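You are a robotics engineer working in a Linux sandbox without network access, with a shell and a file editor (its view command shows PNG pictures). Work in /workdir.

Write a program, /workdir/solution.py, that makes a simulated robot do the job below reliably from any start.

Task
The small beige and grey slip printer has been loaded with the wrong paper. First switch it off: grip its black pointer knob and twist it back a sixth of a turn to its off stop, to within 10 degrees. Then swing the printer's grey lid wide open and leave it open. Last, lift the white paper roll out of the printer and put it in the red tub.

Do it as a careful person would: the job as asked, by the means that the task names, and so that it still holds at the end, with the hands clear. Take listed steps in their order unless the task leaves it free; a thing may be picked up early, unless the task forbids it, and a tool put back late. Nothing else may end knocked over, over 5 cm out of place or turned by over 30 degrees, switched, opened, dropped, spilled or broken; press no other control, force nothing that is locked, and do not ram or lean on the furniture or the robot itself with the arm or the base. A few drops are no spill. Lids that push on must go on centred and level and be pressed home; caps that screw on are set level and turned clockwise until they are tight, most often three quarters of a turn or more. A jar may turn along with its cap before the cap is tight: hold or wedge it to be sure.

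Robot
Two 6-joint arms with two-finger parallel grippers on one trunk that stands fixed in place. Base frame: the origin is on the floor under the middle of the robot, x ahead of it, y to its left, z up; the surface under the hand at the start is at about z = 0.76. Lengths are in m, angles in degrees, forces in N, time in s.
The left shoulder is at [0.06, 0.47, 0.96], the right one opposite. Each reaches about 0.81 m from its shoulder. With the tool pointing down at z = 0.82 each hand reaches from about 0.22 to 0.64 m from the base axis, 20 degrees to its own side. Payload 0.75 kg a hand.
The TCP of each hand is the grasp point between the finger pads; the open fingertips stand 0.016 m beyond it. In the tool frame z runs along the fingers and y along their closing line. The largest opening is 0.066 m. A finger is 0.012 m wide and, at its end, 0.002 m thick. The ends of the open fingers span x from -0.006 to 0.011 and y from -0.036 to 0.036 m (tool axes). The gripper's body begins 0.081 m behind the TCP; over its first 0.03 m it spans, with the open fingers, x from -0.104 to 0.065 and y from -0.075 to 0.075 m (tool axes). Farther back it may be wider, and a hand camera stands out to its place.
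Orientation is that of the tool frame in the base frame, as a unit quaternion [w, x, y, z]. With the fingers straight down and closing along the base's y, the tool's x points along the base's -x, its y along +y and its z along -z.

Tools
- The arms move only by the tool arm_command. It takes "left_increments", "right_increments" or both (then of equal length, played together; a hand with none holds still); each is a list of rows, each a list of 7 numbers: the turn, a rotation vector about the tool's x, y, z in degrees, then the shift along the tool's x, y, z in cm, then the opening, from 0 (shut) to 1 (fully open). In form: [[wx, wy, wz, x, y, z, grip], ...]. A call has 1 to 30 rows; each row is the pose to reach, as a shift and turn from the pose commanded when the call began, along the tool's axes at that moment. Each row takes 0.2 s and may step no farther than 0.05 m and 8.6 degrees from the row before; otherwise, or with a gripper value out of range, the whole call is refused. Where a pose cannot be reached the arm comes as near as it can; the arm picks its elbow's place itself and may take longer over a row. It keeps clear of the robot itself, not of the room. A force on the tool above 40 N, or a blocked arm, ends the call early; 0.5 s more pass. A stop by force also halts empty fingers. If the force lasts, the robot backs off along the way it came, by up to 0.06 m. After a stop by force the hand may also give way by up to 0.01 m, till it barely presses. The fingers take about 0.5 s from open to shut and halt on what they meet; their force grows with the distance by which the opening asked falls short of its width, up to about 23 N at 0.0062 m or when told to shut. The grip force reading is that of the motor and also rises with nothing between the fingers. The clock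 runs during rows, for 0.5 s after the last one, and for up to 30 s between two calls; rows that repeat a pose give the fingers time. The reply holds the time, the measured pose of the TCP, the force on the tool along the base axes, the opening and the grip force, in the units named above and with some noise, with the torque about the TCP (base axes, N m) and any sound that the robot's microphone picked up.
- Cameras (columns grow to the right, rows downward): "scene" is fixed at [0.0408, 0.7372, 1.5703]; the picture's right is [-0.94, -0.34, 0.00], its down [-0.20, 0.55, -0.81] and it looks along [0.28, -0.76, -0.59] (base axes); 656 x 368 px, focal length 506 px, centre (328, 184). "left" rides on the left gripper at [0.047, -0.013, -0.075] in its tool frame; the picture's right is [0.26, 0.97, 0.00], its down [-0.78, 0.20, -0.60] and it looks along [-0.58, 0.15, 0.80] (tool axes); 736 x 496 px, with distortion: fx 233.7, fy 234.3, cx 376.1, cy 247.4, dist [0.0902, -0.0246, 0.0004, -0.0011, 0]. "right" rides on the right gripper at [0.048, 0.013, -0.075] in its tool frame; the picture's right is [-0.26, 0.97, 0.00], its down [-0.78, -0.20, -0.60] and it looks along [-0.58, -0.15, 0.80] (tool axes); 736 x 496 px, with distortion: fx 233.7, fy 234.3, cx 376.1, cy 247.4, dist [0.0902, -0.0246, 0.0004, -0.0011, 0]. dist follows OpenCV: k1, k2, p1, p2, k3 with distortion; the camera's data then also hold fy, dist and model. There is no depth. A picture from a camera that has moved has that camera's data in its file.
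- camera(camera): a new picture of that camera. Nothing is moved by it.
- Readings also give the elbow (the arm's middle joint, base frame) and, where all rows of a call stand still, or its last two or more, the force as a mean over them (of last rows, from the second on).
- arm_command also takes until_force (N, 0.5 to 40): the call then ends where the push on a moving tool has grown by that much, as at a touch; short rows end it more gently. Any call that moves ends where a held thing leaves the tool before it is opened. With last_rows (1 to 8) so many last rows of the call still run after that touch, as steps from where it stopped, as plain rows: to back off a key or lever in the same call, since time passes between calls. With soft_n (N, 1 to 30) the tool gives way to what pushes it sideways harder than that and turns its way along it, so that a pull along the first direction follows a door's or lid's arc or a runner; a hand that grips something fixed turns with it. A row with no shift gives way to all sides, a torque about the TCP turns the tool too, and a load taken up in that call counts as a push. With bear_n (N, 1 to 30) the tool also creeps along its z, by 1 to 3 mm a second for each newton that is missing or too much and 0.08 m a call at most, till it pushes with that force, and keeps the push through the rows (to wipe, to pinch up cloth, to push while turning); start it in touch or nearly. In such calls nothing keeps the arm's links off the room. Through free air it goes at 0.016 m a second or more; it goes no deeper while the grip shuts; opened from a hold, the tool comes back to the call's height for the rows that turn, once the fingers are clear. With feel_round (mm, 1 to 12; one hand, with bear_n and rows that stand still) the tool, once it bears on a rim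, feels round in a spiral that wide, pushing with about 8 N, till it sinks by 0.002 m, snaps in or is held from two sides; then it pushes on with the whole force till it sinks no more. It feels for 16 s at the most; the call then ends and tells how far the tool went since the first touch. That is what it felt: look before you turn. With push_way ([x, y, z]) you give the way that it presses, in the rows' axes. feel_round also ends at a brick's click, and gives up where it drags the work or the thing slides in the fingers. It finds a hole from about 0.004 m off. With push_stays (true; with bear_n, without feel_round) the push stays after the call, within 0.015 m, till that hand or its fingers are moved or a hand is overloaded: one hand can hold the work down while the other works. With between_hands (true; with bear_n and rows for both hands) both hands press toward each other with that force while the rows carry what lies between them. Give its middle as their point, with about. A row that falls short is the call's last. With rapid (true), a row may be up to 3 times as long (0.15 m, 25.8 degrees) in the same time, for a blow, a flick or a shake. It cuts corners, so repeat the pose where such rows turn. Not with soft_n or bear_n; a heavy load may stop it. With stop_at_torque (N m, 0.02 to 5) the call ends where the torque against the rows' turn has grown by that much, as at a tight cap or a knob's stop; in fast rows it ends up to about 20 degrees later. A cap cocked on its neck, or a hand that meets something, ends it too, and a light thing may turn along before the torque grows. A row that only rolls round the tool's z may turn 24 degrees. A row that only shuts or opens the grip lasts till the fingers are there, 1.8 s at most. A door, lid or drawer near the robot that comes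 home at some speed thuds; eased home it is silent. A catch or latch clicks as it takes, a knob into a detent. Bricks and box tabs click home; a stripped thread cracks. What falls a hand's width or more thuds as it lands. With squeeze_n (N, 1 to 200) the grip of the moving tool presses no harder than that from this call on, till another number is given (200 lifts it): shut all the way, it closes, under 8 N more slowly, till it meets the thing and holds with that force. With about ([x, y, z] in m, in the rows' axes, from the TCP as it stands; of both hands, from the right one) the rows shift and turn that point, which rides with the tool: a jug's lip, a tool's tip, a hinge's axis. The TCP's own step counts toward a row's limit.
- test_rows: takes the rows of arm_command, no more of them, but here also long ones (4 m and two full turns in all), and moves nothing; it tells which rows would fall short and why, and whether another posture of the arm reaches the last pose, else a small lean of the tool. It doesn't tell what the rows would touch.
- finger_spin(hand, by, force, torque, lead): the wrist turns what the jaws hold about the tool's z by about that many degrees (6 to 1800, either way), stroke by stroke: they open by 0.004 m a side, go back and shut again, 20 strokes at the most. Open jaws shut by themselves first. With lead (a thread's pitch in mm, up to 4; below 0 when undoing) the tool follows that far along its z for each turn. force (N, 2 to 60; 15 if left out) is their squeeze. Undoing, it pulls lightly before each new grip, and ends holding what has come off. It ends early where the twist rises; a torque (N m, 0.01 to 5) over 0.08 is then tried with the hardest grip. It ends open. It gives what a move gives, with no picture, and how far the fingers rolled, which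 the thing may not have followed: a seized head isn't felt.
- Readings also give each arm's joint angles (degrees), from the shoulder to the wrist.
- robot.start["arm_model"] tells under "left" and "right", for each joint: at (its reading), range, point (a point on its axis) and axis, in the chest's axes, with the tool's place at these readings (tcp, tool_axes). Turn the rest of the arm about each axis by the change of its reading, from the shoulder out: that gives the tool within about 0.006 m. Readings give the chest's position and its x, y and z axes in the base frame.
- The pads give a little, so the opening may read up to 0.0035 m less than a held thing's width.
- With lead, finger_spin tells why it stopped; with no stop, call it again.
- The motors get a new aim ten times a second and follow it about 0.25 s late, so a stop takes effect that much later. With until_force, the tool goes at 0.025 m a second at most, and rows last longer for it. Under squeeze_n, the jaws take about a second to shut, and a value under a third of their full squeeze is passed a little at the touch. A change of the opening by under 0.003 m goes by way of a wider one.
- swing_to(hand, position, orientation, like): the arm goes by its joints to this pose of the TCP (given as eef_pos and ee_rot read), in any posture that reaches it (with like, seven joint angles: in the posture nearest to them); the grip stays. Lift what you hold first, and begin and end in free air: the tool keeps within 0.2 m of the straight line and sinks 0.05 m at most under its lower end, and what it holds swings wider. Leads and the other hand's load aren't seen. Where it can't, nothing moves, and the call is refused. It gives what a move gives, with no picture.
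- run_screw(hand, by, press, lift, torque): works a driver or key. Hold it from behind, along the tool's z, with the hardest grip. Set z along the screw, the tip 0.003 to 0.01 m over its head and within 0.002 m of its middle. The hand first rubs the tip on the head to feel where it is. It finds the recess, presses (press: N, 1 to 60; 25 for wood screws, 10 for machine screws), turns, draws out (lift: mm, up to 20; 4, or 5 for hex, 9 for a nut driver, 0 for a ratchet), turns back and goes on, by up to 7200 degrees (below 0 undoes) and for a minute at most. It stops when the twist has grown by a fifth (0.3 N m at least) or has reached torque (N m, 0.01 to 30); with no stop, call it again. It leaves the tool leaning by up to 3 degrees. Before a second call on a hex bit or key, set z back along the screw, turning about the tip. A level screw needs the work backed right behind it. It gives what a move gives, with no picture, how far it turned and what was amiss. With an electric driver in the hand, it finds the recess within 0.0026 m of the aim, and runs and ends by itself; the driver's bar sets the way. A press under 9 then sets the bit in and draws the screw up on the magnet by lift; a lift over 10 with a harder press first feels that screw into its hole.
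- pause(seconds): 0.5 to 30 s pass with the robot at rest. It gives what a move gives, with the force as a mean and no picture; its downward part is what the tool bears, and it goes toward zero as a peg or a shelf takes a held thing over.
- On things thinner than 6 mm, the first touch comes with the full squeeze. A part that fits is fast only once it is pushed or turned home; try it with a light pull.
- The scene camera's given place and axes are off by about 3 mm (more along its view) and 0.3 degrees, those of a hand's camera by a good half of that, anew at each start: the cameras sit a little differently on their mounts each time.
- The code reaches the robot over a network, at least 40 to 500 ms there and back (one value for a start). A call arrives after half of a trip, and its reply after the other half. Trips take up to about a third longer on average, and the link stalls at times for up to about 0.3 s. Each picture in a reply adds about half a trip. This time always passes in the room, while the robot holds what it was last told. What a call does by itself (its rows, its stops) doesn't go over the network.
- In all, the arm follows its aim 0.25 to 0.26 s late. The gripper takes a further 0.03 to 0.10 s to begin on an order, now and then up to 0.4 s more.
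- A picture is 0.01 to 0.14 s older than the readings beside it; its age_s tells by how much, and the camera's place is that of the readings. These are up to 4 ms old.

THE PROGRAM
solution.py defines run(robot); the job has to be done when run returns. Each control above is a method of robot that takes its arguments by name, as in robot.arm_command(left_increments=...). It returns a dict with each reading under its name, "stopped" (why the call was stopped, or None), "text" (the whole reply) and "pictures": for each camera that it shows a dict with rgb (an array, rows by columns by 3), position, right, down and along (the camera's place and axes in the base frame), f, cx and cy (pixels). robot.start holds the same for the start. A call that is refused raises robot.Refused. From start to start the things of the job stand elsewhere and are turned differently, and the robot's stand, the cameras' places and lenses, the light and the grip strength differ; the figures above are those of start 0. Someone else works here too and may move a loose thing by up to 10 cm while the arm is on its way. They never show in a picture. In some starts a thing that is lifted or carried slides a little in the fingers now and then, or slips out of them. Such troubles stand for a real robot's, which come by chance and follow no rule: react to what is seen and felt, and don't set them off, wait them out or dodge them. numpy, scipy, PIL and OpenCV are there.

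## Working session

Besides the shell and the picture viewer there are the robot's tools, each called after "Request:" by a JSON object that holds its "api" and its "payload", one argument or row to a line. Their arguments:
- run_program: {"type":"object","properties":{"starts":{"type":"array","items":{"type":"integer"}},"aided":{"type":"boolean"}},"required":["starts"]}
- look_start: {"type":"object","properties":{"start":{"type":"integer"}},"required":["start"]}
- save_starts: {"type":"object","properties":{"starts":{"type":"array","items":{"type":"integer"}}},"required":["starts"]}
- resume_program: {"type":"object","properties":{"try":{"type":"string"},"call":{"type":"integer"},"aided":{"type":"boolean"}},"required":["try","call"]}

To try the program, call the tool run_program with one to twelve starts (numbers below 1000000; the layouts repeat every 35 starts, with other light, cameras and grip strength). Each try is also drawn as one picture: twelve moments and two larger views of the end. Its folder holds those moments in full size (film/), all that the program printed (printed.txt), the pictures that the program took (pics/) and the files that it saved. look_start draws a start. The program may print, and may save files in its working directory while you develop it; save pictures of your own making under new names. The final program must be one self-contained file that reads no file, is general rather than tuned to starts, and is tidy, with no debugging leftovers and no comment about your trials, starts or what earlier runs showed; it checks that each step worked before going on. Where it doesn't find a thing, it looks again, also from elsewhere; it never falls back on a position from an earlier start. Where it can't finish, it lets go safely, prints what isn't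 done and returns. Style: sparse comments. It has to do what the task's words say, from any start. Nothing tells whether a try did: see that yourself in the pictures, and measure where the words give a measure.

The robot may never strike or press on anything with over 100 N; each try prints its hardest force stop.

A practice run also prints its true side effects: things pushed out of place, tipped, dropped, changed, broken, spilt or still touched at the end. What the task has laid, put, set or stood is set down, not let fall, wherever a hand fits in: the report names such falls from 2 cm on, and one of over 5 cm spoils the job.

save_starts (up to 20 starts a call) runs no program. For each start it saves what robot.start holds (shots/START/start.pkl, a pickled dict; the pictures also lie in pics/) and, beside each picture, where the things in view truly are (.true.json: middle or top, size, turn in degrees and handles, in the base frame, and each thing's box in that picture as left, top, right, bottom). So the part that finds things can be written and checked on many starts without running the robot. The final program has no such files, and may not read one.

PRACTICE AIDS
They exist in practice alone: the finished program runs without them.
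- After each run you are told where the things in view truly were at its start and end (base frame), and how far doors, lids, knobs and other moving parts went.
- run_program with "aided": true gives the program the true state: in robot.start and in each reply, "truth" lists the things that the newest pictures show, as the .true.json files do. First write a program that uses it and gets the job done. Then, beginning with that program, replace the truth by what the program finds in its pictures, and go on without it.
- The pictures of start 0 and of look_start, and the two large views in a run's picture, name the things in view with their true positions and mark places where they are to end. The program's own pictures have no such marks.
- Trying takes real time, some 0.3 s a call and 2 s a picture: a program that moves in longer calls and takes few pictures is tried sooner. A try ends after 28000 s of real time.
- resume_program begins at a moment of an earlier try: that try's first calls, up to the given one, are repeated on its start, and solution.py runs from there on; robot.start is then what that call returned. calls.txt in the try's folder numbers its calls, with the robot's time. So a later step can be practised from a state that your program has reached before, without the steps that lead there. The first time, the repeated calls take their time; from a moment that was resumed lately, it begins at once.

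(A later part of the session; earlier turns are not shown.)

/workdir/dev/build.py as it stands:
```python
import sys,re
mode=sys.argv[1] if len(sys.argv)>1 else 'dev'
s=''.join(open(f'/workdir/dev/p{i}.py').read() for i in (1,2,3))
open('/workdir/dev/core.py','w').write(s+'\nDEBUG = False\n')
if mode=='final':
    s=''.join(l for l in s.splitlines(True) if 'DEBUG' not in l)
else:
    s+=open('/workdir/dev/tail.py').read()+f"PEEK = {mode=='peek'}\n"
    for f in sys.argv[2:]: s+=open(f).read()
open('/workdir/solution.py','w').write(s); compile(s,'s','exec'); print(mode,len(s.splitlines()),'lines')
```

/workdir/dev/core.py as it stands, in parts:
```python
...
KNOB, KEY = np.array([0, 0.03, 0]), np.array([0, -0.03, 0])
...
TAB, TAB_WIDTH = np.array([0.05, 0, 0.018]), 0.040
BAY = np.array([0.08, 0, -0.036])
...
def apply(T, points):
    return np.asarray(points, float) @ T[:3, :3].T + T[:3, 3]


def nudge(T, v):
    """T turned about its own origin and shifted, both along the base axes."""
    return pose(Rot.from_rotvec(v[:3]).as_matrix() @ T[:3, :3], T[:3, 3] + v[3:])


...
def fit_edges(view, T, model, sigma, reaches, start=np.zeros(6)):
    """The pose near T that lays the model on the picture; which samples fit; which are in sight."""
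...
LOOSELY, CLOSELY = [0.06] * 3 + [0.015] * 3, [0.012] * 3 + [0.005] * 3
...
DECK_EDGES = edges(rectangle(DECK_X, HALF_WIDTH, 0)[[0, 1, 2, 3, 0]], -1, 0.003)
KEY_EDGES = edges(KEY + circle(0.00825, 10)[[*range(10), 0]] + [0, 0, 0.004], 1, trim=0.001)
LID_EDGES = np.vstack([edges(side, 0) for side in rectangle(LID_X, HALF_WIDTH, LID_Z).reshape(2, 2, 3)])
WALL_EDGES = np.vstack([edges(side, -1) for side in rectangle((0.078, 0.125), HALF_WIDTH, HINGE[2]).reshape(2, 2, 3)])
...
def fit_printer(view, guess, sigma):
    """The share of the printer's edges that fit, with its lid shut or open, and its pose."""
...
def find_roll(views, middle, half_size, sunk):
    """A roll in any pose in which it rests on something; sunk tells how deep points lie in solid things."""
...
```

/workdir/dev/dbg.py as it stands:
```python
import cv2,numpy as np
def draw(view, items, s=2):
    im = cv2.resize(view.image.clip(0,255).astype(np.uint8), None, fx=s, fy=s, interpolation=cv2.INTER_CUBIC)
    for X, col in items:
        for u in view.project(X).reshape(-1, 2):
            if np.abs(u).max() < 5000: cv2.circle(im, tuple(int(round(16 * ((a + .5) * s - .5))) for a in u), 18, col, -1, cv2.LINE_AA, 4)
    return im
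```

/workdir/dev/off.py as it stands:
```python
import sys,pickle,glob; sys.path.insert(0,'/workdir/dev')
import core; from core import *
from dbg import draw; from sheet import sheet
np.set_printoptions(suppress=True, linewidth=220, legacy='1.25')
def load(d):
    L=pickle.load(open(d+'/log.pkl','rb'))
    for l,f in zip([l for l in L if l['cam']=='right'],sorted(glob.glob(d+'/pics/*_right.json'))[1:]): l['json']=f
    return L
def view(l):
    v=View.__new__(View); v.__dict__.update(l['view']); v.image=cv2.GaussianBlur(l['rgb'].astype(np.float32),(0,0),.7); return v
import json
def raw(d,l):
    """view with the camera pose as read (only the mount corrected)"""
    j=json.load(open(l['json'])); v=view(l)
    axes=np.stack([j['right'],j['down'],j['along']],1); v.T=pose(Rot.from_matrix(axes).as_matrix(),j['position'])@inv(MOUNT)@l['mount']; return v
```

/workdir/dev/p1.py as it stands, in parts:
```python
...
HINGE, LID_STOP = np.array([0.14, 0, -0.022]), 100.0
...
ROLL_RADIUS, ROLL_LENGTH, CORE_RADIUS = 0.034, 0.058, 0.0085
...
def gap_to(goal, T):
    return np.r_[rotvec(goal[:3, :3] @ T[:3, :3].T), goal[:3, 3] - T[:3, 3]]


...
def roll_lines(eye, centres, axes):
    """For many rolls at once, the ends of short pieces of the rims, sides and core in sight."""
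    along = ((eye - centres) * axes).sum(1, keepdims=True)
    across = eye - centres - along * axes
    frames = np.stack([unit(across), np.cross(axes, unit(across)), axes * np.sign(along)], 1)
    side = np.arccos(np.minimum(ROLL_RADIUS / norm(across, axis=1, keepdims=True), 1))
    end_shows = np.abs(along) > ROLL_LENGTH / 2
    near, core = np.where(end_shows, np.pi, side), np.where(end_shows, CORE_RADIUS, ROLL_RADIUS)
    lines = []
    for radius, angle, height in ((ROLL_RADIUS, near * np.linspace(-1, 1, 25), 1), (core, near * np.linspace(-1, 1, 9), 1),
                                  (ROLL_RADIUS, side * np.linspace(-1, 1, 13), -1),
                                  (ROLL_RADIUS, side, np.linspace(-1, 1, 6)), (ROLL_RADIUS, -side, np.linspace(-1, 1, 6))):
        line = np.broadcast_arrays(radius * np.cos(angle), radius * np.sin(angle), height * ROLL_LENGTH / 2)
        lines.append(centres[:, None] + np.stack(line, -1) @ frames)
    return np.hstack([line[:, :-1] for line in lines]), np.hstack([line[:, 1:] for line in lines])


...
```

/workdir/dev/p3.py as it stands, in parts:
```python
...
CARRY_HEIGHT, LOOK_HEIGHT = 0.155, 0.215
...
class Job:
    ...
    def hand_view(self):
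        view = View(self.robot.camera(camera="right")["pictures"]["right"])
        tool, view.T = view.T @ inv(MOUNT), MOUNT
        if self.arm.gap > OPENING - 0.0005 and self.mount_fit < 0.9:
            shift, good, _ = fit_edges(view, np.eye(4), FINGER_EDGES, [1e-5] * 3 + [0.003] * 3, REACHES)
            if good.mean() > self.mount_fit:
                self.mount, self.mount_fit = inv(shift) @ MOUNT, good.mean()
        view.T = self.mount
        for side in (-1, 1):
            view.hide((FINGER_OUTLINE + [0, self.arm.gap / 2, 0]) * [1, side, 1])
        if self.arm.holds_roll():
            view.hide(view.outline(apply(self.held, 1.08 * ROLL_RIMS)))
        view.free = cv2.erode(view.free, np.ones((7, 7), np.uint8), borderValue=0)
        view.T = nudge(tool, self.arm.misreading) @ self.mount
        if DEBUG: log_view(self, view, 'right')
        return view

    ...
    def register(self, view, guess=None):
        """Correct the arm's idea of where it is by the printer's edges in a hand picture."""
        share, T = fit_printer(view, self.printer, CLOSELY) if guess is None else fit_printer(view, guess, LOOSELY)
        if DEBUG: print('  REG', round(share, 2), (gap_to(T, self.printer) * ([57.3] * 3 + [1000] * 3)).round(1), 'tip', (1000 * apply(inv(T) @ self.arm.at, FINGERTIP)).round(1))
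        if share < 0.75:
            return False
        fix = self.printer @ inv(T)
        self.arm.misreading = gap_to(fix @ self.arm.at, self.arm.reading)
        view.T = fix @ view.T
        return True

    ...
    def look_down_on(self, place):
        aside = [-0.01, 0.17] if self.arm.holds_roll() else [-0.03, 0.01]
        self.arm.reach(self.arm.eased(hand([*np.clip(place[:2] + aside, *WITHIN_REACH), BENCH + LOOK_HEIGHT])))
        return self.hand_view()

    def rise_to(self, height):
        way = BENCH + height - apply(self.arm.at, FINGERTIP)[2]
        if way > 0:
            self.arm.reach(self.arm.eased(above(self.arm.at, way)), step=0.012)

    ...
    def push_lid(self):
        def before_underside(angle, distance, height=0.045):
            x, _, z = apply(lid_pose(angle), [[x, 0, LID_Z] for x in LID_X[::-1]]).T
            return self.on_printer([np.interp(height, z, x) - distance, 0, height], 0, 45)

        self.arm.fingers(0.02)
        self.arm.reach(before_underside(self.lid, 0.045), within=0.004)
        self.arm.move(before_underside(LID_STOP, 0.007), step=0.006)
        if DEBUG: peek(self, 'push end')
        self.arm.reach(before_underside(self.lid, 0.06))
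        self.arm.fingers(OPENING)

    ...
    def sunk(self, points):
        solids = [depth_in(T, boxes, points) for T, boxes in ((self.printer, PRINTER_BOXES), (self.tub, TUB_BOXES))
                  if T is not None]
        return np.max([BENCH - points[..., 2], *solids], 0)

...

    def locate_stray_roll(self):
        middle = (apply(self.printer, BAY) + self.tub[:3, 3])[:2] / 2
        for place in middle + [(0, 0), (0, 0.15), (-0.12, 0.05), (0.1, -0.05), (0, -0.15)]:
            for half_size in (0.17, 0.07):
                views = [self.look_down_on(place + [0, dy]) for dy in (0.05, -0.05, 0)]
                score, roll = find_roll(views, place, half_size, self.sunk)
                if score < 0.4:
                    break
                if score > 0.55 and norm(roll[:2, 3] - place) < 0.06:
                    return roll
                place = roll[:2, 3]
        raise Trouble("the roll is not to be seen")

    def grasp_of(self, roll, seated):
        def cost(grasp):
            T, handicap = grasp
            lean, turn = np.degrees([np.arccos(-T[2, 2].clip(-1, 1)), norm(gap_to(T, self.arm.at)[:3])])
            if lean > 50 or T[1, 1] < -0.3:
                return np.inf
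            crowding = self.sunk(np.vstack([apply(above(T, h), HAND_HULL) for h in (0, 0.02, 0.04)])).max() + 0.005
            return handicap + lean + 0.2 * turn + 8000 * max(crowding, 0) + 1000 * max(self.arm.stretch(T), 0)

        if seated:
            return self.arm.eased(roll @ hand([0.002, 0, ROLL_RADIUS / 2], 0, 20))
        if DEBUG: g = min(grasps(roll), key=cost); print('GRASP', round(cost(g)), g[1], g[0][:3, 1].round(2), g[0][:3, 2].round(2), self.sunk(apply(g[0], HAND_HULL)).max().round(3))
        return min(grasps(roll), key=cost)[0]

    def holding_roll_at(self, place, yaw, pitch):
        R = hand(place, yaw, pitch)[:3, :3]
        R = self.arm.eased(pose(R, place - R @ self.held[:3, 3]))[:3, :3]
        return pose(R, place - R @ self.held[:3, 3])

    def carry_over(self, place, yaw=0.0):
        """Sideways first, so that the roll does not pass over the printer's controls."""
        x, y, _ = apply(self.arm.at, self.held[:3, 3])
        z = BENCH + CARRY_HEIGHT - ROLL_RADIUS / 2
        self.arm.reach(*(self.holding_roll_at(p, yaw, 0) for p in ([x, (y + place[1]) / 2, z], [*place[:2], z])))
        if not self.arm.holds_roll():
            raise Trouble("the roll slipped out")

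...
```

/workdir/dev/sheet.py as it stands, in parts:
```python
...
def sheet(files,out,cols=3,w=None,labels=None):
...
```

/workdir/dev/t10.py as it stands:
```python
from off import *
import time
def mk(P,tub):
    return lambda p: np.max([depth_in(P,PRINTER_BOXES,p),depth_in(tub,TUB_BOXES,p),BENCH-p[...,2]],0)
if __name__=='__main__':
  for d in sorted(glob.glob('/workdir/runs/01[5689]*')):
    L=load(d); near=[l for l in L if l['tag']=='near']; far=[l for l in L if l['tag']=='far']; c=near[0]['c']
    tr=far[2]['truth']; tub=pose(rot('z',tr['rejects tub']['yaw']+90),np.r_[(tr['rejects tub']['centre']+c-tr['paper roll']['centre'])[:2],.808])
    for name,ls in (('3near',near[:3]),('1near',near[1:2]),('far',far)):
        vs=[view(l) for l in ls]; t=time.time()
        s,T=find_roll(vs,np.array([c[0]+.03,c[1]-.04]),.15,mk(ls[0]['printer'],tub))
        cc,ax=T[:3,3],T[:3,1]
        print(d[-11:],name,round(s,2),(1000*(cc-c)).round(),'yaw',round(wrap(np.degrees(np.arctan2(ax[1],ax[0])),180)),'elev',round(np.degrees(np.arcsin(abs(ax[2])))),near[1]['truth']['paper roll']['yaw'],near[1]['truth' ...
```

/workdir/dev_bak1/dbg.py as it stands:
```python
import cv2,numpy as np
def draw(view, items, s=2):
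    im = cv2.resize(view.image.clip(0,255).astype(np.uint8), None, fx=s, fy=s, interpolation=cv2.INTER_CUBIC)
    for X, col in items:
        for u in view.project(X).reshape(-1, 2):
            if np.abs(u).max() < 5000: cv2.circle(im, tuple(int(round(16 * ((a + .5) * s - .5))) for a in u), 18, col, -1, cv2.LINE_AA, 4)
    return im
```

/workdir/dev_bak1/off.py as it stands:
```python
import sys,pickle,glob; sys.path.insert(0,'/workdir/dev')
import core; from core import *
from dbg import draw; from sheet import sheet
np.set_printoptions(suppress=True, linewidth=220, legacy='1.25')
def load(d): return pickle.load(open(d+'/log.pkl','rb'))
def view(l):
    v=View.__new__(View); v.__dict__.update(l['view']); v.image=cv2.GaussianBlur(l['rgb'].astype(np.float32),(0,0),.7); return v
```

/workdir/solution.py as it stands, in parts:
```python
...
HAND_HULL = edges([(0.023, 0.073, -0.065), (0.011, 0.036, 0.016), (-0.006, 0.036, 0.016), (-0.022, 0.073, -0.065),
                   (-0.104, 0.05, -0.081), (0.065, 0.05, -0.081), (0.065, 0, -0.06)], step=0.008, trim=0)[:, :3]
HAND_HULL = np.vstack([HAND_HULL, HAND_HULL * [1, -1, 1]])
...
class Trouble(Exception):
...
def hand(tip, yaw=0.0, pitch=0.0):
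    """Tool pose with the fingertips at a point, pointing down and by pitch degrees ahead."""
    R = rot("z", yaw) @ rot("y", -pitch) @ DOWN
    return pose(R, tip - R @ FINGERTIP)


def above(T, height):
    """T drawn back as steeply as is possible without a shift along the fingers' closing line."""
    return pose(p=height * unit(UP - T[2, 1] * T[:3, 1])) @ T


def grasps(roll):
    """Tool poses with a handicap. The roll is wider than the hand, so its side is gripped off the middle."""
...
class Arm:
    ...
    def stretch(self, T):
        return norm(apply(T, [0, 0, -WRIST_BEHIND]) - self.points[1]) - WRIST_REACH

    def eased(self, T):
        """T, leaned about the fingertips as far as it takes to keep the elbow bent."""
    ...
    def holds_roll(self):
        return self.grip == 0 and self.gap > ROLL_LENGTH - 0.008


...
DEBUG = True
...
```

Request:
{"api": "run_program", "payload": {
  "starts": [78,79,80,81],
  "aided": true
}}

```text
start 78: the program ran to its end; ended at 220 s after 159 calls; force stops 0; side effects: none; picture: runs/030_start78/film.png
truly, at the start (base frame, m): printer power switch middle [0.35, -0.07, 0.851], turned to 60.0 degrees (shut 0.0, open 60.0); printer lid middle [0.446, -0.1, 0.845], turned to -0.0 degrees (shut 0.0, open 100.0); paper roll middle [0.43, -0.1, 0.806], turned -90.0 degrees; rejects tub top [0.415, -0.401, 0.763], turned 36.0 degrees; print key middle [0.35, -0.13, 0.844], slid to -0.0 (shut 0.0, open 0.002); slip printer middle [0.372, -0.1, 0.803], turned -90.0 degrees; slip printer plug middle [0.543, 0.085, 0.845], turned -90.0 degrees; barcode reader plug middle [0.543, 0.185, 0.845], turned -90.0 degrees; slip printer cord middle [0.509, 0.03, 0.772]; rejects tub middle [0.415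, -0.401, 0.785], turned 36.0 degrees; battery carton middle [0.377, -0.622, 0.954], turned -90.0 degrees; battery carton middle [0.39, -0.625, 0.934], turned -88.0 degrees; carton lid middle [0.486, -0.622, 0.946], turned to 81.9 degrees (shut 0.0, open 175.0); tuck tongue middle [0.5, -0.621, 0.95], turned to 75.4 degrees (shut -20.0, open 90.0); battery carton middle [0.385, -0.641, 0.913], turned -90.0 degrees; battery carton middle [0.388, -0.629, 0.893], turned -97.0 degrees
truly, at the end (base frame, m): printer power switch middle [0.35, -0.073, 0.851], turned to 0.0 degrees (shut 0.0, open 60.0); printer lid middle [0.523, -0.098, 0.86], turned to 100.0 degrees (shut 0.0, open 100.0); paper roll middle [0.417, -0.407, 0.797], turned -89.0 degrees; rejects tub top [0.415, -0.401, 0.763], turned 36.0 degrees; print key middle [0.352, -0.133, 0.844], slid to -0.0 (shut 0.0, open 0.002); slip printer middle [0.374, -0.103, 0.803], turned -88.0 degrees; slip printer plug middle [0.543, 0.085, 0.845], turned -90.0 degrees; slip printer cord middle [0.509, 0.031, 0.772]; barcode reader plug middle [0.543, 0.185, 0.845], turned -90.0 degrees; rejects tub middle [0.415, -0.401, 0.785], turned 36.0 degrees; box of warranty cards middle [0.66, -0.05, 1.32], turned -84.0 degrees; barcode reader cord middle [0.504, 0.266, 0.773]
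truly, parts that move: printer power switch turns from 0 (shut) to 60 (open) degrees: 60 at the start, -0 to 60 on the way, 0 at the end; printer lid turns from 0 (shut) to 100 (open) degrees: -0 at the start, -0 to 100 on the way, 100 at the end; print key slides from 0 (shut) to 2 (open) mm: -0 at the start, -0 to -0 on the way, -0 at the end; carton lid turns from 0 (shut) to 175 (open) degrees: 81.9 at the start, 81.9 to 81.9 on the way, 81.9 at the end; tuck tongue turns from -20 (shut) to 90 (open) degrees: 75.4 at the start, 75.4 to 75.4 on the way, 75.4 at the end; tuck tongue turns from -20 (shut) to 90 (open) degrees: 75.4 at the start, 75.4 to 75.4 on the way, 75.4 at the end; tuck tongue turns from -20 (shut) to 90 (open) degrees: 78.8 at the start, 78.8 to 78.8 on the way, 78.8 at the end; dust flap turns from 0 (shut) to 150 (open) degrees: 77 at the start, 77 to 77 on the way, 77 at the end
INJ printer -33 -29 1; Trouble: the printer is not where it was; INJ cut 6; INJ cut 19; INJ printer -37 -57 4; Trouble: the printer is not where it was; INJ tub 73 64 17; Trouble: what the fingers held slipped out; Done.

start 79: the program ran to its end; ended at 207 s after 131 calls; force stops 0; side effects: none; picture: runs/030_start79/film.png
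truly, at the start (base frame, m): printer power switch middle [0.35, -0.07, 0.851], turned to 60.0 degrees (shut 0.0, open 60.0); printer lid middle [0.446, -0.1, 0.845], turned to -0.0 degrees (shut 0.0, open 100.0); paper roll middle [0.43, -0.1, 0.806], turned -90.0 degrees; rejects tub top [0.434, -0.32, 0.763], turned 176.0 degrees; print key middle [0.35, -0.13, 0.844], slid to -0.0 (shut 0.0, open 0.002); dust flap middle [0.485, -0.568, 0.955], turned to 89.3 degrees (shut 0.0, open 150.0); rejects tub middle [0.434, -0.32, 0.785], turned 176.0 degrees; dust flap middle [0.496, -0.57, 0.935], turned to 77.0 degrees (shut 0.0, open 150.0); battery carton middle [0.377, -0.622, 0.954], turned -90.0 degrees; slip printer middle [0.372, -0.1, 0.803], turned -90.0 degrees; battery carton middle [0.39, -0.625, 0.934], turned -88.0 degrees; carton lid middle [0.486, -0.622, 0.946], turned to 81.9 degrees (shut 0.0, open 175.0); slip printer plug middle [0.543, 0.085, 0.845], turned -90.0 degrees; tuck tongue middle [0.5, -0.621, 0.95], turned to 75.4 degrees (shut -20.0, open 90.0); dust flap middle [0.502, -0.59, 0.894], turned to 83.3 degrees (shut 0.0, open 150.0); carton lid middle [0.499, -0.621, 0.925], turned to 84.3 degrees (shut 0.0, open 175.0)
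truly, at the end (base frame, m): printer power switch middle [0.35, -0.07, 0.851], turned to 0.0 degrees (shut 0.0, open 60.0); printer lid middle [0.521, -0.1, 0.86], turned to 100.0 degrees (shut 0.0, open 100.0); paper roll middle [0.44, -0.325, 0.797], turned -90.0 degrees; rejects tub top [0.434, -0.32, 0.763], turned 177.0 degrees; print key middle [0.35, -0.13, 0.844], slid to -0.0 (shut 0.0, open 0.002); slip printer middle [0.372, -0.1, 0.803], turned -90.0 degrees; slip printer plug middle [0.543, 0.085, 0.845], turned -90.0 degrees; slip printer cord middle [0.509, 0.03, 0.772]; rejects tub middle [0.434, -0.32, 0.785], turned 177.0 degrees; barcode reader plug middle [0.543, 0.185, 0.845], turned -90.0 degrees; barcode reader cord middle [0.504, 0.266, 0.773]; box of warranty cards middle [0.66, -0.05, 1.32], turned -84.0 degrees
truly, parts that move: printer power switch turns from 0 (shut) to 60 (open) degrees: 60 at the start, -0 to 60 on the way, 0 at the end; printer lid turns from 0 (shut) to 100 (open) degrees: -0 at the start, -0 to 100 on the way, 100 at the end; print key slides from 0 (shut) to 2 (open) mm: -0 at the start, -0 to -0 on the way, -0 at the end; dust flap turns from 0 (shut) to 150 (open) degrees: 89.3 at the start, 89.3 to 89.3 on the way, 89.3 at the end; dust flap turns from 0 (shut) to 150 (open) degrees: 77 at the start, 77 to 77 on the way, 77 at the end; carton lid turns from 0 (shut) to 175 (open) degrees: 81.9 at the start, 81.9 to 81.9 on the way, 81.9 at the end; tuck tongue turns from -20 (shut) to 90 (open) degrees: 75.4 at the start, 75.4 to 75.4 on the way, 75.4 at the end; dust flap turns from 0 (shut) to 150 (open) degrees: 83.3 at the start, 83.3 to 83.3 on the way, 83.3 at the end
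INJ printer -77 42 -14; Trouble: the printer is not where it was; INJ cut 6; INJ cut 18; INJ printer 14 -20 14; Trouble: the printer is not where it was; INJ tub 4 72 -7; Done.

start 80: the program ran to its end; ended at 196 s after 131 calls; force stops 0; side effects: none; picture: runs/030_start80/film.png
truly, at the start (base frame, m): printer power switch middle [0.35, -0.07, 0.851], turned to 60.0 degrees (shut 0.0, open 60.0); printer lid middle [0.446, -0.1, 0.845], turned to -0.0 degrees (shut 0.0, open 100.0); paper roll middle [0.43, -0.1, 0.806], turned -90.0 degrees; rejects tub top [0.3, -0.335, 0.763], turned -80.0 degrees; print key middle [0.35, -0.13, 0.844], slid to -0.0 (shut 0.0, open 0.002); slip printer middle [0.372, -0.1, 0.803], turned -90.0 degrees; slip printer plug middle [0.543, 0.085, 0.845], turned -90.0 degrees; barcode reader plug middle [0.543, 0.185, 0.845], turned -90.0 degrees; slip printer cord middle [0.509, 0.03, 0.772]; rejects tub middle [0.3, -0.335, 0.785], turned -80.0 degrees; battery carton middle [0.377, -0.622, 0.954], turned -90.0 degrees; battery carton middle [0.39, -0.625, 0.934], turned -88.0 degrees; barcode reader cord middle [0.504, 0.266, 0.773]; box of warranty cards middle [0.66, -0.05, 1.32], turned -84.0 degrees; battery carton middle [0.385, -0.641, 0.913], turned -90.0 degrees
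truly, at the end (base frame, m): printer power switch middle [0.35, -0.07, 0.851], turned to 0.0 degrees (shut 0.0, open 60.0); printer lid middle [0.521, -0.1, 0.86], turned to 100.0 degrees (shut 0.0, open 100.0); paper roll middle [0.307, -0.342, 0.797], turned -90.0 degrees; rejects tub top [0.3, -0.335, 0.763], turned -80.0 degrees; print key middle [0.35, -0.13, 0.844], slid to -0.0 (shut 0.0, open 0.002); slip printer middle [0.372, -0.1, 0.803], turned -90.0 degrees; slip printer plug middle [0.543, 0.085, 0.845], turned -90.0 degrees; slip printer cord middle [0.509, 0.03, 0.772]; rejects tub middle [0.3, -0.335, 0.785], turned -80.0 degrees; barcode reader plug middle [0.543, 0.185, 0.845], turned -90.0 degrees; box of warranty cards middle [0.66, -0.05, 1.32], turned -84.0 degrees; barcode reader cord middle [0.504, 0.266, 0.773]
truly, parts that move: printer power switch turns from 0 (shut) to 60 (open) degrees: 60 at the start, -0 to 60 on the way, 0 at the end; printer lid turns from 0 (shut) to 100 (open) degrees: -0 at the start, -0 to 100 on the way, 100 at the end; print key slides from 0 (shut) to 2 (open) mm: -0 at the start, -0 to -0 on the way, -0 at the end; dust flap turns from 0 (shut) to 150 (open) degrees: 77 at the start, 77 to 77 on the way, 77 at the end; dust flap turns from 0 (shut) to 150 (open) degrees: 81 at the start, 81 to 81 on the way, 81 at the end; dust flap turns from 0 (shut) to 150 (open) degrees: 89.3 at the start, 89.3 to 89.3 on the way, 89.3 at the end; dust flap turns from 0 (shut) to 150 (open) degrees: 77 at the start, 77 to 83.3 on the way, 83.3 at the end; dust flap turns from 0 (shut) to 150 (open) degrees: 89.7 at the start, 89.7 to 89.7 on the way, 89.7 at the end
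INJ printer -30 -58 2; Trouble: the printer is not where it was; INJ cut 6; INJ cut 21; INJ printer 29 -2 -6; Trouble: the printer is not where it was; INJ tub 16 -17 -9; Done.

start 81: the program ran to its end; ended at 213 s after 136 calls; force stops 0; side effects: none; picture: runs/030_start81/film.png
truly, at the start (base frame, m): printer power switch middle [0.35, -0.07, 0.851], turned to 60.0 degrees (shut 0.0, open 60.0); printer lid middle [0.446, -0.1, 0.845], turned to -0.0 degrees (shut 0.0, open 100.0); paper roll middle [0.43, -0.1, 0.806], turned -90.0 degrees; rejects tub top [0.302, -0.3, 0.763], turned -97.0 degrees; print key middle [0.35, -0.13, 0.844], slid to -0.0 (shut 0.0, open 0.002); rejects tub middle [0.302, -0.3, 0.785], turned -97.0 degrees; slip printer middle [0.373, -0.1, 0.803], turned -90.0 degrees; slip printer plug middle [0.543, 0.085, 0.845], turned -90.0 degrees; barcode reader plug middle [0.543, 0.185, 0.845], turned -90.0 degrees; dust flap middle [0.485, -0.568, 0.955], turned to 89.3 degrees (shut 0.0, open 150.0); slip printer cord middle [0.509, 0.03, 0.772]; dust flap middle [0.496, -0.57, 0.935], turned to 77.0 degrees (shut 0.0, open 150.0); battery carton middle [0.377, -0.622, 0.954], turned -90.0 degrees; battery carton middle [0.39, -0.625, 0.934], turned -88.0 degrees; dust flap middle [0.502, -0.59, 0.894], turned to 83.3 degrees (shut 0.0, open 150.0); carton lid middle [0.486, -0.621, 0.946], turned to 81.9 degrees (shut 0.0, open 175.0)
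truly, at the end (base frame, m): printer power switch middle [0.351, -0.08, 0.851], turned to 0.0 degrees (shut 0.0, open 60.0); printer lid middle [0.524, -0.096, 0.86], turned to 100.0 degrees (shut 0.0, open 100.0); paper roll middle [0.303, -0.296, 0.797], turned -92.0 degrees; rejects tub top [0.302, -0.3, 0.763], turned -97.0 degrees; print key middle [0.356, -0.139, 0.844], slid to -0.0 (shut 0.0, open 0.002); slip printer middle [0.376, -0.108, 0.803], turned -86.0 degrees; slip printer plug middle [0.543, 0.085, 0.845], turned -90.0 degrees; rejects tub middle [0.302, -0.3, 0.785], turned -97.0 degrees; slip printer cord middle [0.508, 0.031, 0.772]; barcode reader plug middle [0.543, 0.185, 0.845], turned -90.0 degrees; box of warranty cards middle [0.66, -0.05, 1.32], turned -84.0 degrees; barcode reader cord middle [0.504, 0.266, 0.773]
truly, parts that move: printer power switch turns from 0 (shut) to 60 (open) degrees: 60 at the start, -0 to 60 on the way, 0 at the end; printer lid turns from 0 (shut) to 100 (open) degrees: -0 at the start, -0 to 100 on the way, 100 at the end; print key slides from 0 (shut) to 2 (open) mm: -0 at the start, -0 to -0 on the way, -0 at the end; dust flap turns from 0 (shut) to 150 (open) degrees: 89.3 at the start, 89.3 to 89.3 on the way, 89.3 at the end; dust flap turns from 0 (shut) to 150 (open) degrees: 77 at the start, 77 to 77 on the way, 77 at the end; dust flap turns from 0 (shut) to 150 (open) degrees: 83.3 at the start, 83.3 to 83.3 on the way, 83.3 at the end; carton lid turns from 0 (shut) to 175 (open) degrees: 81.9 at the start, 81.9 to 81.9 on the way, 81.9 at the end; tuck tongue turns from -20 (shut) to 90 (open) degrees: 75.4 at the start, 75.4 to 75.4 on the way, 75.4 at the end
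INJ printer -74 -6 7; Trouble: the printer is not where it was; INJ cut 6; INJ cut 22; INJ printer 54 -16 12; Trouble: the printer is not where it was; INJ tub 45 81 15; Done.
```

```bash
cd /workdir; for r in 78 79 80 81; do echo $r; grep -h "^KNOB\|^LID\|PEEK\|SHOWS\|^TUB\|HEARD\|stop\|^INJ" runs/030_start$r/trace.txt | cut -c1-32 | tr '\n' ';'; echo; done; grep -B3 -A3 "slipped" runs/030_start78/trace.txt | cut -c1-190; grep "PIC" runs/030_start81/trace.txt | sed "s/.*call \([0-9]*\).*'nter': \(\[[^]]*\]\).*/\1 \2/" | tr '\n' ' '; grep -B4 -A3 "push end" runs/030_start81/trace.txt | cut -c1-190
```

```text
78
KNOB -60.0;INJ printer -33 -29 1;KNOB -60.0;PEEK knob grip gap 0.0077 call 2;INJ cut 6;PEEK knob turned gap 0.0077 call;KNOB -32.5;PEEK knob grip gap 0.0081 call 4;   HEARD click call 44;PEEK knob turned gap 0.0088 call;KNOB 0.0;LID 0.0;PEEK tab grip gap 0.0397 call 59;INJ cut 19;PEEK arc end gap 0.0397 call 60;LID 55.0;PEEK push end gap 0.0188 call 68;LID 98.0;TUB [ 0.408 -0.406];INJ printer -37 -57 4;TUB [ 0.408 -0.406];PEEK roll grip gap 0.0578 call 1;INJ tub 73 64 17; stop 110 ['stopped in row 9 (ri;TUB [ 0.414 -0.409];TUB [ 0.413 -0.409];PEEK roll grip gap 0.0574 call 1;PEEK lift end gap 0.0574 call 13;SHOWS 0.88 0.12;PEEK in tub gap 0.0579 call 150;TUB [ 0.413 -0.409];LID 95.0;
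79
KNOB -60.0;INJ printer -77 42 -14;KNOB -60.0;PEEK knob grip gap 0.0081 call 2;INJ cut 6;PEEK knob turned gap 0.0081 call;KNOB -33.0;PEEK knob grip gap 0.0078 call 4;   HEARD click call 44;PEEK knob turned gap 0.0086 call;KNOB 0.0;LID 0.0;PEEK tab grip gap 0.0399 call 59;INJ cut 18;PEEK arc end gap 0.0399 call 60;LID 52.0;PEEK push end gap 0.0207 call 68;LID 96.0;TUB [ 0.434 -0.33 ];INJ printer 14 -20 14;TUB [ 0.434 -0.33 ];PEEK roll grip gap 0.0578 call 1;INJ tub 4 72 -7;PEEK lift end gap 0.0578 call 10;SHOWS 0.08 0.3;TUB [ 0.436 -0.331];TUB [ 0.434 -0.331];PEEK in tub gap 0.0578 call 122;TUB [ 0.434 -0.331];LID 95.0;
80
KNOB -59.5;INJ printer -30 -58 2;KNOB -59.5;PEEK knob grip gap 0.0077 call 2;INJ cut 6;PEEK knob turned gap 0.0077 call;KNOB -32.5;PEEK knob grip gap 0.0079 call 4;   HEARD click call 44;PEEK knob turned gap 0.0095 call;KNOB 0.5;LID 0.0;PEEK tab grip gap 0.0397 call 59;INJ cut 21;PEEK arc end gap 0.0399 call 60;LID 59.0;PEEK push end gap 0.0203 call 68;LID 95.0;TUB [ 0.303 -0.322];INJ printer 29 -2 -6;TUB [ 0.303 -0.322];PEEK roll grip gap 0.0577 call 1;INJ tub 16 -17 -9;PEEK lift end gap 0.0577 call 10;SHOWS 0.32 0.29;TUB [ 0.303 -0.331];PEEK in tub gap 0.0577 call 122;TUB [ 0.301 -0.322];LID 97.0;
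81
KNOB -59.5;INJ printer -74 -6 7;KNOB -60.0;PEEK knob grip gap 0.0078 call 2;INJ cut 6;PEEK knob turned gap 0.0078 call;KNOB -33.5;PEEK knob grip gap 0.0079 call 4;   HEARD click call 44;PEEK knob turned gap 0.0088 call;KNOB 0.5;LID 0.0;PEEK tab grip gap 0.0396 call 59;INJ cut 22;PEEK arc end gap 0.0396 call 60;LID 60.0;PEEK push end gap 0.0192 call 68;LID 104.0;TUB [ 0.302 -0.3  ];INJ printer 54 -16 12;TUB [ 0.302 -0.3  ];PEEK roll grip gap 0.0577 call 1;INJ tub 45 81 15;PEEK lift end gap 0.0577 call 11;SHOWS 0.05 0.43;TUB [ 0.301 -0.292];TUB [ 0.303 -0.295];PEEK in tub gap 0.0577 call 127;TUB [ 0.308 -0.307];LID 104.0;
INJ tub 73 64 17
 stop 110 ['stopped in row 9 (right hand): the held thing left the tool; the commanded pose is now the measured one'] [-1.8, -3.6, -1.8] 0.0
    mv 110 t 150.9 rows 8 at [ 0.423 -0.097  0.93 ] err [-0.3  0.4  0.1 -0.6 -0.5 -2.3] F [-1.8, -3.6, -1.8] elb 80.0 gap 0.0 16.8
Trouble: what the fingers held slipped out
    mv 112 t 154.2 rows 6 at [ 0.421 -0.099  0.981] err [ -0.7   0.5   0.1  -1.6  -2.6 -10.9] F [-0.7, -2.7, -9.7] elb 73.4 gap 0.0201 0.0
    mv 113 t 155.4 rows 2 at [ 0.423 -0.095  0.994] err [-0.1 -0.1 -0.1  0.2  0.9  1.9] F [-2.3, -3.6, -9.4] elb 71.2 gap 0.0201 0.1
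    mv 115 t 159.9 rows 10 at [ 0.455 -0.333  0.992] err [ 0.8 -0.2  0.   1.1 -1.4  0.3] F [12.2, 5.3, -1.1] elb 87.7 gap 0.0658 0.1
2 [0.373, -0.1, 0.803] 3 [0.373, -0.1, 0.803] 5 [0.373, -0.1, 0.803] 7 [0.373, -0.1, 0.803] 9 [0.373, -0.1, 0.803] 11 [0.373, -0.1, 0.803] 13 [0.373, -0.1, 0.803] 17 [0.373, -0.1, 0.803] 19 [0.373, -0.1, 0.803] 21 [0.373, -0.1, 0.803] 23 [0.373, -0.1, 0.803] 35 [0.372, -0.101, 0.803] 37 [0.372, -0.101, 0.803] 49 [0.372, -0.101, 0.803] 51 [0.372, -0.101, 0.803] 53 [0.372, -0.101, 0.803] 65 [0.372, -0.101, 0.803] 72 [0.376, -0.108, 0.803] 74 [0.376, -0.108, 0.803] 76 [0.376, -0.108, 0.803] 78 [0.376, -0.108, 0.803] 80 [0.376, -0.108, 0.803] 82 [0.376, -0.108, 0.803] 87 [0.376, -0.108, 0.803] 88 [0.376, -0.108, 0.803] 90 [0.376, -0.108, 0.803] 92 [0.376, -0.108, 0.803] 97 [0.376, -0.108, 0.803] 100 [0.376, -0.108, 0.803] 113 [0.376, -0.108, 0.803] 115 [0.376, -0.108, 0.803] 117 [0.376, -0.108, 0.803] 131 [0.376, -0.108, 0.803] 133 [0.376, -0.108, 0.803]    lid [0.59 0.34 0.39 0.52 0.66 0.86 0.81 0.59 0.64 0.6  0.58 0.5  0.49 0.47 0.43 0.4  0.38] 0.8636791475357548
LID 60.0
    mv 67 t 108.5 rows 8 at [ 0.435 -0.099  0.904] err [ 0.4 -0.3 -0.2  0.6  0.3  3.2] F [0.4, 1.8, 5.3] elb 100.3 gap 0.0199 0.0
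    mv 68 t 112.3 rows 14 at [ 0.514 -0.094  0.903] err [ 0.1  0.1  0.6 -4.7  4.9  1.7] F [-18.8, -14.9, 4.4] elb 86.1 gap 0.0192 0.1
PEEK push end gap 0.0192 call 68
    mv 69 t 114.1 rows 4 at [ 0.422 -0.102  0.899] err [-0.  -0.1 -0.3  2.4 -2.9 -2.5] F [8.9, 13.1, -5.8] elb 102.7 gap 0.0198 0.0
    mv 71 t 118.1 rows 7 at [ 0.373 -0.098  0.933] err [ 0.3 -0.7  0.1  1.3  0.6  3.5] F [-9.6, -12.8, -2.2] elb 83.0 gap 0.0663 0.0
  PIC 17 right call 72 {'itch': 0.0, ' lid': 100.0, 'roll': [0.433, -0.104, 0.806], 'nter': [0.376, -0.108, 0.803], ' tub': [0.302, -0.3, 0.785]}
```

```bash
cd /workdir; cat > dev/stats.py <<'EOF'
import glob,re,sys,numpy as np
S={k:[] for k in ('reg','ridge','bay_shut','bay_open','lidscore','LID','roll_hi','roll_lo','IN_in','IN_out','outline','SHOWS','printer')}
for d in sorted(sum((glob.glob(f'/workdir/runs/{a}*') for a in sys.argv[1:]),[])):
    try: L=open(d+'/trace.txt').read().split('\n')
    except: continue
    for i,l in enumerate(L):
        n=[float(x) for x in re.findall(r'-?\d+\.?\d*',l)]; t=(d[-11:],)
        if l.startswith('  REG'): S['reg'].append((n[0],*t))
        elif l.startswith('   ridge'): S['ridge'].append((n[0],*t))
        elif l.startswith('   bay'): r=round(max(n[1:])/n[0],2); S['bay_open' if r>.75 else 'bay_shut'].append((r,*t))
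        elif l.startswith('   lid'): S['lidscore'].append((round(n[-1],2),*t))
        elif l.startswith('LID') and n and n[0]: S['LID'].append((n[0],*t))
        elif l.startswith('ROLL'): S['roll_hi' if float(re.findall(r'-?\d+\.?\d*',L[i-1])[-1])>40 else 'roll_lo'].append((n[0],*t))
        elif l.startswith('IN '): S['IN_in' if abs(n[1])<.053 and abs(n[2])<.04 and n[3]<.005 else 'IN_out'].append((n[0],*t))
        elif l.startswith('   outline'): S['outline'].append((n[0],*t))
        elif l.startswith('SHOWS'): S['SHOWS'].append((n[0],*t))
        elif l.startswith('   printer'): S['printer'].append((n[0],*t))
for k,v in S.items():
    v.sort()
    if v: print(k,len(v),'low',v[:3],'median',v[len(v)//2][0],'high',v[-2:])
EOF
python dev/stats.py 020; cat > dev/t12.py <<'EOF'
from off import *
from t10 import mk
for d in sorted(glob.glob('/workdir/runs/02[145679]*')):
    L=pickle.load(open(d+'/log.pkl','rb')); T=open(d+'/trace.txt').read().split('\n'); pics=[]
    for i,l in enumerate(T):
        if l.startswith('  PIC'): pics.append(int(l.split()[1]))
        elif l.startswith('   climb') and len(pics)>=3:
            ls=[L[k] for k in pics[-3:]]; P=ls[0]['printer']; r=[l['truth']['paper roll']['centre'] for l in ls if 'paper roll' in l['truth']]
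            if r and norm((r[0]-apply(P,BAY))[:2])>0.1:
                f=mk(P,ls[0]['tub']); c=np.array(r[0])
                g=lambda p: np.maximum(f(p),0.05-norm(p-c,axis=-1))
                s,X=find_roll([view(x) for x in ls],apply(P,[.06,-.03,0])[:2],.1,g)
                print(d[-11:],'real',l.split()[1],'false',round(s,2),(1000*apply(inv(P),X[:3,3])).round())
            pics=[]
        elif not l.startswith('    mv'): pics=[]
EOF
cd dev; python t12.py
```

```text
reg 64 low [(0.8, '020_start71'), (0.85, '020_start55'), (0.87, '020_start60')] median 0.96 high [(1.0, '020_start60'), (1.0, '020_start71')]
ridge 12 low [(114.0, '020_start71'), (123.0, '020_start60'), (127.0, '020_start55')] median 139.0 high [(158.0, '020_start55'), (161.0, '020_start70')]
bay_shut 6 low [(0.55, '020_start46'), (0.58, '020_start60'), (0.59, '020_start72')] median 0.61 high [(0.62, '020_start55'), (0.63, '020_start71')]
bay_open 12 low [(1.0, '020_start55'), (1.08, '020_start46'), (1.08, '020_start55')] median 1.17 high [(1.24, '020_start60'), (1.27, '020_start70')]
lidscore 12 low [(0.83, '020_start60'), (0.84, '020_start60'), (0.87, '020_start70')] median 0.88 high [(0.89, '020_start71'), (0.92, '020_start55')]
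LID 12 low [(95.0, '020_start60'), (95.0, '020_start70'), (95.0, '020_start71')] median 103.0 high [(104.0, '020_start60'), (104.0, '020_start72')]
roll_hi 7 low [(0.96, '020_start70'), (1.0, '020_start46'), (1.0, '020_start55')] median 1.0 high [(1.0, '020_start71'), (1.0, '020_start72')]
roll_lo 9 low [(0.64, '020_start70'), (0.71, '020_start55'), (0.79, '020_start55')] median 0.79 high [(0.82, '020_start70'), (0.82, '020_start72')]
IN_in 6 low [(0.73, '020_start70'), (0.82, '020_start71'), (0.85, '020_start72')] median 0.86 high [(0.92, '020_start46'), (0.94, '020_start60')]
IN_out 7 low [(0.21, '020_start70'), (0.23, '020_start70'), (0.25, '020_start60')] median 0.32 high [(0.4, '020_start46'), (0.43, '020_start55')]
outline 20 low [(0.67, '020_start55'), (0.7, '020_start55'), (0.74, '020_start71')] median 0.94 high [(1.0, '020_start70'), (1.0, '020_start72')]
SHOWS 6 low [(0.66, '020_start55'), (0.85, '020_start60'), (0.86, '020_start46')] median 0.86 high [(0.87, '020_start72'), (0.88, '020_start70')]
printer 12 low [(0.81, '020_start60'), (0.81, '020_start70'), (0.82, '020_start46')] median 0.84 high [(0.88, '020_start72'), (0.89, '020_start70')]
021_start65 real 0.75 false 0.63 [ 82.   4. -36.]
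027_start60 real 0.88 false 0.58 [ 95. -27. -14.]
029_start73 real 0.73 false 0.48 [161. -93.  19.]
029_start73 real 0.8 false 0.63 [114.  -4. -23.]
029_start74 real 0.85 false 0.58 [-3. -9. 27.]
029_start75 real 0.85 false 0.55 [ 78.  -2. -10.]
029_start75 real 0.87 false 0.6 [77. -2. -9.]
029_start75 real 0.55 false 0.55 [ 76. -26.  -6.]
029_start75 real 0.58 false 0.58 [78. -1. -7.]
029_start75 real 0.91 false 0.59 [ 78.  -4. -10.]
029_start76 real 0.85 false 0.56 [ -5. -30.  34.]
029_start76 real 0.83 false 0.52 [80. 27. -9.]
029_start76 real 0.86 false 0.53 [79. 27. -6.]
```

```bash
cd /workdir; for d in runs/02[0-9]_* ; do grep -B1 "  REG 0.[0-8]" $d/trace.txt | grep -v "^--" | paste - - | awk -v d=${d:5} '{for(i=1;i<=NF;i++) if($i=="REG") s=$(i+1); n=index($0,"tip"); if (s<0.87) print d,$2,s,substr($0,n)}'; done | sort -k3 -n | head -30
```

```text
025_start55 3 0.72 tip [-8.3 17.6 65.8]
025_start55 4 0.73 tip [-8.  18.7 62.4]
020_start71 4 0.8 tip [ 0.1 29.5 41. ]
020_start55 5 0.85 tip [-9.5 24.3 58.7]
025_start55 5 0.85 tip [-9.7 19.2 60.9]
022_start63 8 0.86 tip [29.8  1.2 72.5]
024_start63 8 0.86 tip [29.8  1.7 71.4]
029_start74 4 0.86 tip [ 1.  29.7 42.2]
029_start77 4 0.86 tip [ 0.7 28.4 40.3]
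```

```bash
cd /workdir/dev; cat > t13.py <<'EOF'
from off import *
ims=[]
for d,k in (('025_start55',3),('020_start71',4)):
    l=pickle.load(open(f'/workdir/runs/{d}/log.pkl','rb'))[k]; v=view(l)
    s,T=fit_printer(v,l['printer'],CLOSELY)
    model=np.vstack([DECK_EDGES,KEY_EDGES,WALL_EDGES if '55' in d else LID_EDGES])
    T,g,seen=fit_edges(v,T,model,CLOSELY,(3,2))
    X=apply(T,model[:,:3]); print(s,g.sum(),seen.sum(),len(g))
    ims.append(draw(v,[(X[g],(0,255,0)),(X[seen&~g],(255,0,0))]))
sheet(ims,'/workdir/pics/s1.png',2,900)
EOF
python t13.py
```

```text
0.7162921348314606 101 158 170
0.8103638368246968 146 183 194
```

View /workdir/pics/s1.png

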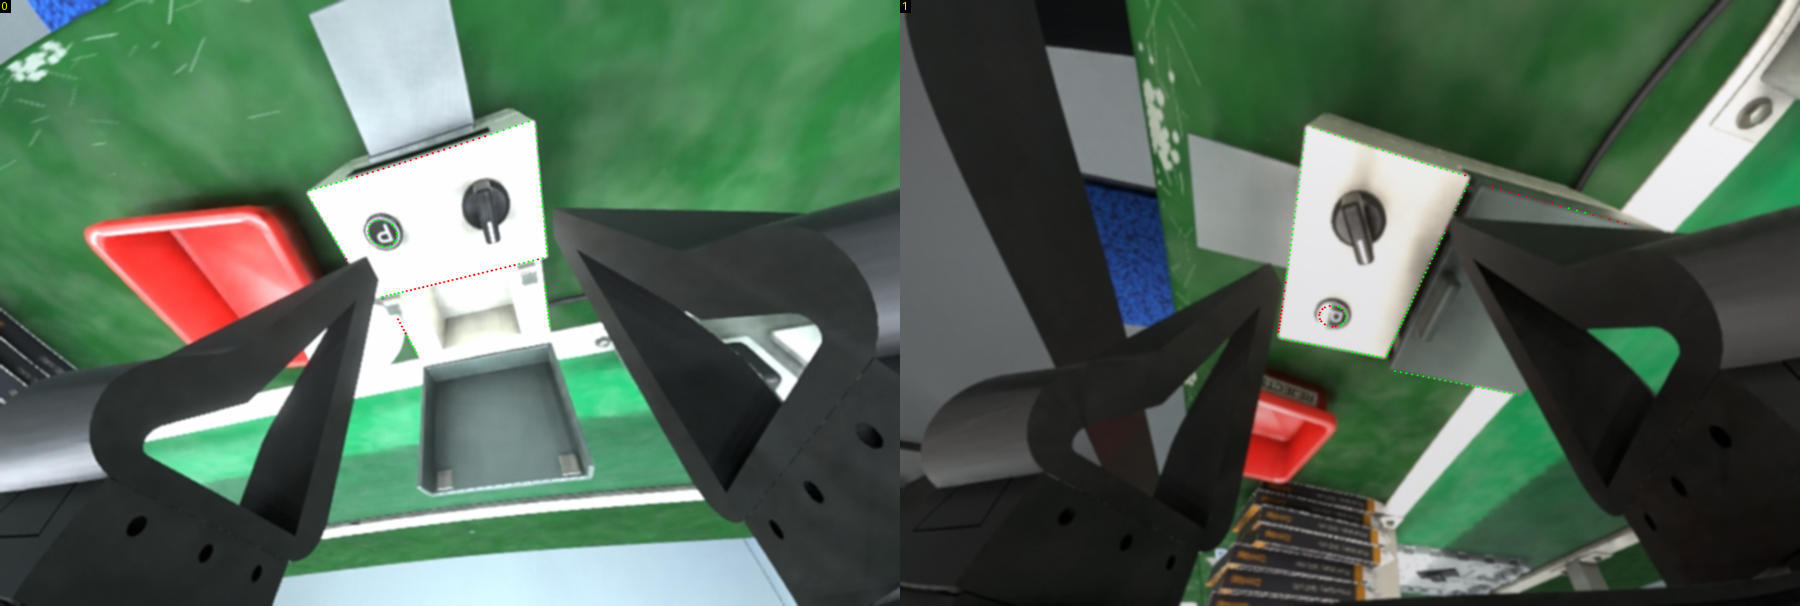

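```bash
cd /workdir; grep -h "  REG 0.[0-8]" runs/030_*/trace.txt | awk '{print $2}' | sort -n | tr '\n' ' '; cd dev; cat > t14.py <<'EOF'
from off import *
from multiprocessing import Pool
def one(d):
    g=np.random.default_rng(1); out=[]
    for l in pickle.load(open(d+'/log.pkl','rb'))[3:]:
        if l['cam']!='right' or l['printer'] is None: continue
        v=view(l); P=l['printer']
        if norm((v.T[:3,3]-P[:3,3])[:2])>0.13 or v.T[2,3]>1.05: continue
        s0,T0=fit_printer(v,P,CLOSELY)
        if s0<.75: continue
        for _ in range(3):
            a,r=g.uniform(0,6.28),g.uniform(.004,.03)
            s,T=fit_printer(v,nudge(T0,np.r_[0,0,g.normal()*.03,r*np.cos(a),r*np.sin(a),0]),CLOSELY)
            X=np.array([KNOB,TAB]); out.append((s,1000*norm(apply(T,X)-apply(T0,X),axis=1).max(),1000*r))
    return out
if __name__=='__main__':
    R=np.array(sum(Pool(2).map(one,sorted(glob.glob('/workdir/runs/020*'))),[]))
    print(len(R))
    for lo,hi in ((0,.5),(.5,.6),(.6,.65),(.65,.7),(.7,.75),(.75,.8),(.8,.9),(.9,1.1)):
        m=(R[:,0]>=lo)&(R[:,0]<hi); print(lo,hi,m.sum(),np.sort(R[m,1]).round(1)[-6:])
EOF
python t14.py
```

```text
0.06 0.08 0.08 0.09 0.1 0.1 0.1 0.11 0.11 0.11 0.11 0.11 0.14 0.15 0.16 0.16 0.16 0.17 0.18 0.18 0.18 0.21 0.21 0.22 0.81 0.85 0.85 0.88 0.88 174
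0 0.5 81 [32.7 33.1 33.6 33.8 34.1 34.6]
0.5 0.6 29 [18.  18.4 24.  24.2 24.5 27.5]
0.6 0.65 12 [11.7 11.8 11.9 11.9 12.  12.3]
0.65 0.7 4 [1.1 2.1 4.1 4.6]
0.7 0.75 5 [1.7 5.7 6.1 6.4 6.4]
0.75 0.8 3 [1.1 5.1 5.8]
0.8 0.9 9 [0.  0.  0.  0.1 0.9 5.8]
0.9 1.1 31 [0.1 0.1 0.1 0.2 0.3 0.7]
```

```bash
cd /workdir; python - <<'EOF'
def sub(p,*pairs):
    s=open(p).read()
    for a,b in pairs:
        assert s.count(a)==1,(s.count(a),a)
        s=s.replace(a,b)
    open(p,'w').write(s)
s=open('dev/p3.py').read()
old=s[s.index('    def locate_stray_roll'):s.index('    def holding_roll_at')]
new='''    def locate_stray_roll(self):
        middle, finds = (apply(self.printer, BAY) + self.tub[:3, 3])[:2] / 2, []
        for place in middle + [(0, 0), (0.08, -0.03), (-0.1, 0.03), (0, 0.17), (0, -0.15)]:
            for half_size in (0.17, 0.07):
                views = [self.look_down_on(place + [0, dy]) for dy in (0.05, -0.05, 0)]
                score, roll = find_roll(views, place, half_size, self.sunk)
                if score < 0.4 or norm(roll[:2, 3] - place) < 0.06:
                    break
                place = roll[:2, 3]
            finds.append((score, roll))
            if score > 0.7:
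                break
        score, roll = max(finds, key=lambda find: find[0])
        if score < 0.5:
            raise Trouble("the roll is not to be seen")
        return roll

    def grasp_of(self, roll, seated):
        def cost(grasp):
            T, handicap = grasp
            lean, turn = np.degrees([np.arccos(-T[2, 2].clip(-1, 1)), norm(gap_to(T, self.arm.at)[:3])])
            if lean > 50 or T[1, 1] < -0.3:
                return np.inf
            crowding = self.sunk(np.vstack([apply(above(T, h), HAND_HULL) for h in (0, 0.02, 0.04)])).max() + 0.005
            return handicap + lean + 0.2 * turn + 8000 * max(crowding, 0) + 1000 * max(self.arm.stretch(T), 0)

        if seated:
            return self.arm.eased(roll @ hand([0.002, 0, 0.0155], 0, 20))
        best = min(grasps(roll), key=cost)
        if DEBUG: g = best; print('GRASP', round(cost(g)), g[1], g[0][:3, 1].round(2), g[0][:3, 2].round(2), self.sunk(apply(g[0], HAND_HULL)).max().round(3))
        if cost(best) > 180:
            raise Trouble("the hand cannot get at the roll")
        return best[0]

'''
sub('dev/p3.py',(old,new),
 ('if share < 0.75:\n            return False','if share < 0.7:\n            return False'),
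 ('before_underside(LID_STOP, 0.007)','before_underside(LID_STOP - 10, 0.008)'),
 ('''        if self.arm.holds_roll():
            return False
        score, roll''','''        if self.held is None or self.arm.holds_roll():
            return False
        score, roll'''),
 ('''        if self.arm.holds_roll():
            self.rise_to(CARRY_HEIGHT)
            self.carry_over(apply''','''        if self.arm.holds_roll() and self.printer is not None:
            self.rise_to(CARRY_HEIGHT)
            self.carry_over(apply'''))
s=open('dev/p1.py').read()
old=s[s.index('    lines = []\n    for radius, angle'):s.index('        line = np.broadcast_arrays')]
new='''    parts = [(ROLL_RADIUS, near * np.linspace(-1, 1, 25), 1), (core, near * np.linspace(-1, 1, 9), 1),
             (ROLL_RADIUS, side * np.linspace(-1, 1, 13), -1),
             (ROLL_RADIUS, side, np.linspace(-1, 1, 6)), (ROLL_RADIUS, -side, np.linspace(-1, 1, 6))]
    lines = []
    for radius, angle, height in parts:
'''
sub('dev/p1.py',(old,new))
EOF
grep -h "^GRASP" runs/029_*/trace.txt | awk '{print $2}' | sort -n | tail -3 | tr '\n' ' '
cat > dev/inj_notub.py <<'EOF'

ATTEMPTS = 2
_pick = Job.pick_roll
def pick_roll(self):
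    global find_tub, tub_shows_at
    _pick(self); find_tub = lambda *a: None; tub_shows_at = lambda *a: False; print('INJ tub hidden')
Job.pick_roll = pick_roll
EOF
python dev/build.py final; awk 'length>120{print FILENAME": "FNR}' solution.py; python -m pyflakes solution.py 2>&1 | head; python dev/build.py dev dev/inj_notub.py
```

```text
67 70 100 final 949 lines
python3.13: No module named pyflakes
dev 1024 lines
```

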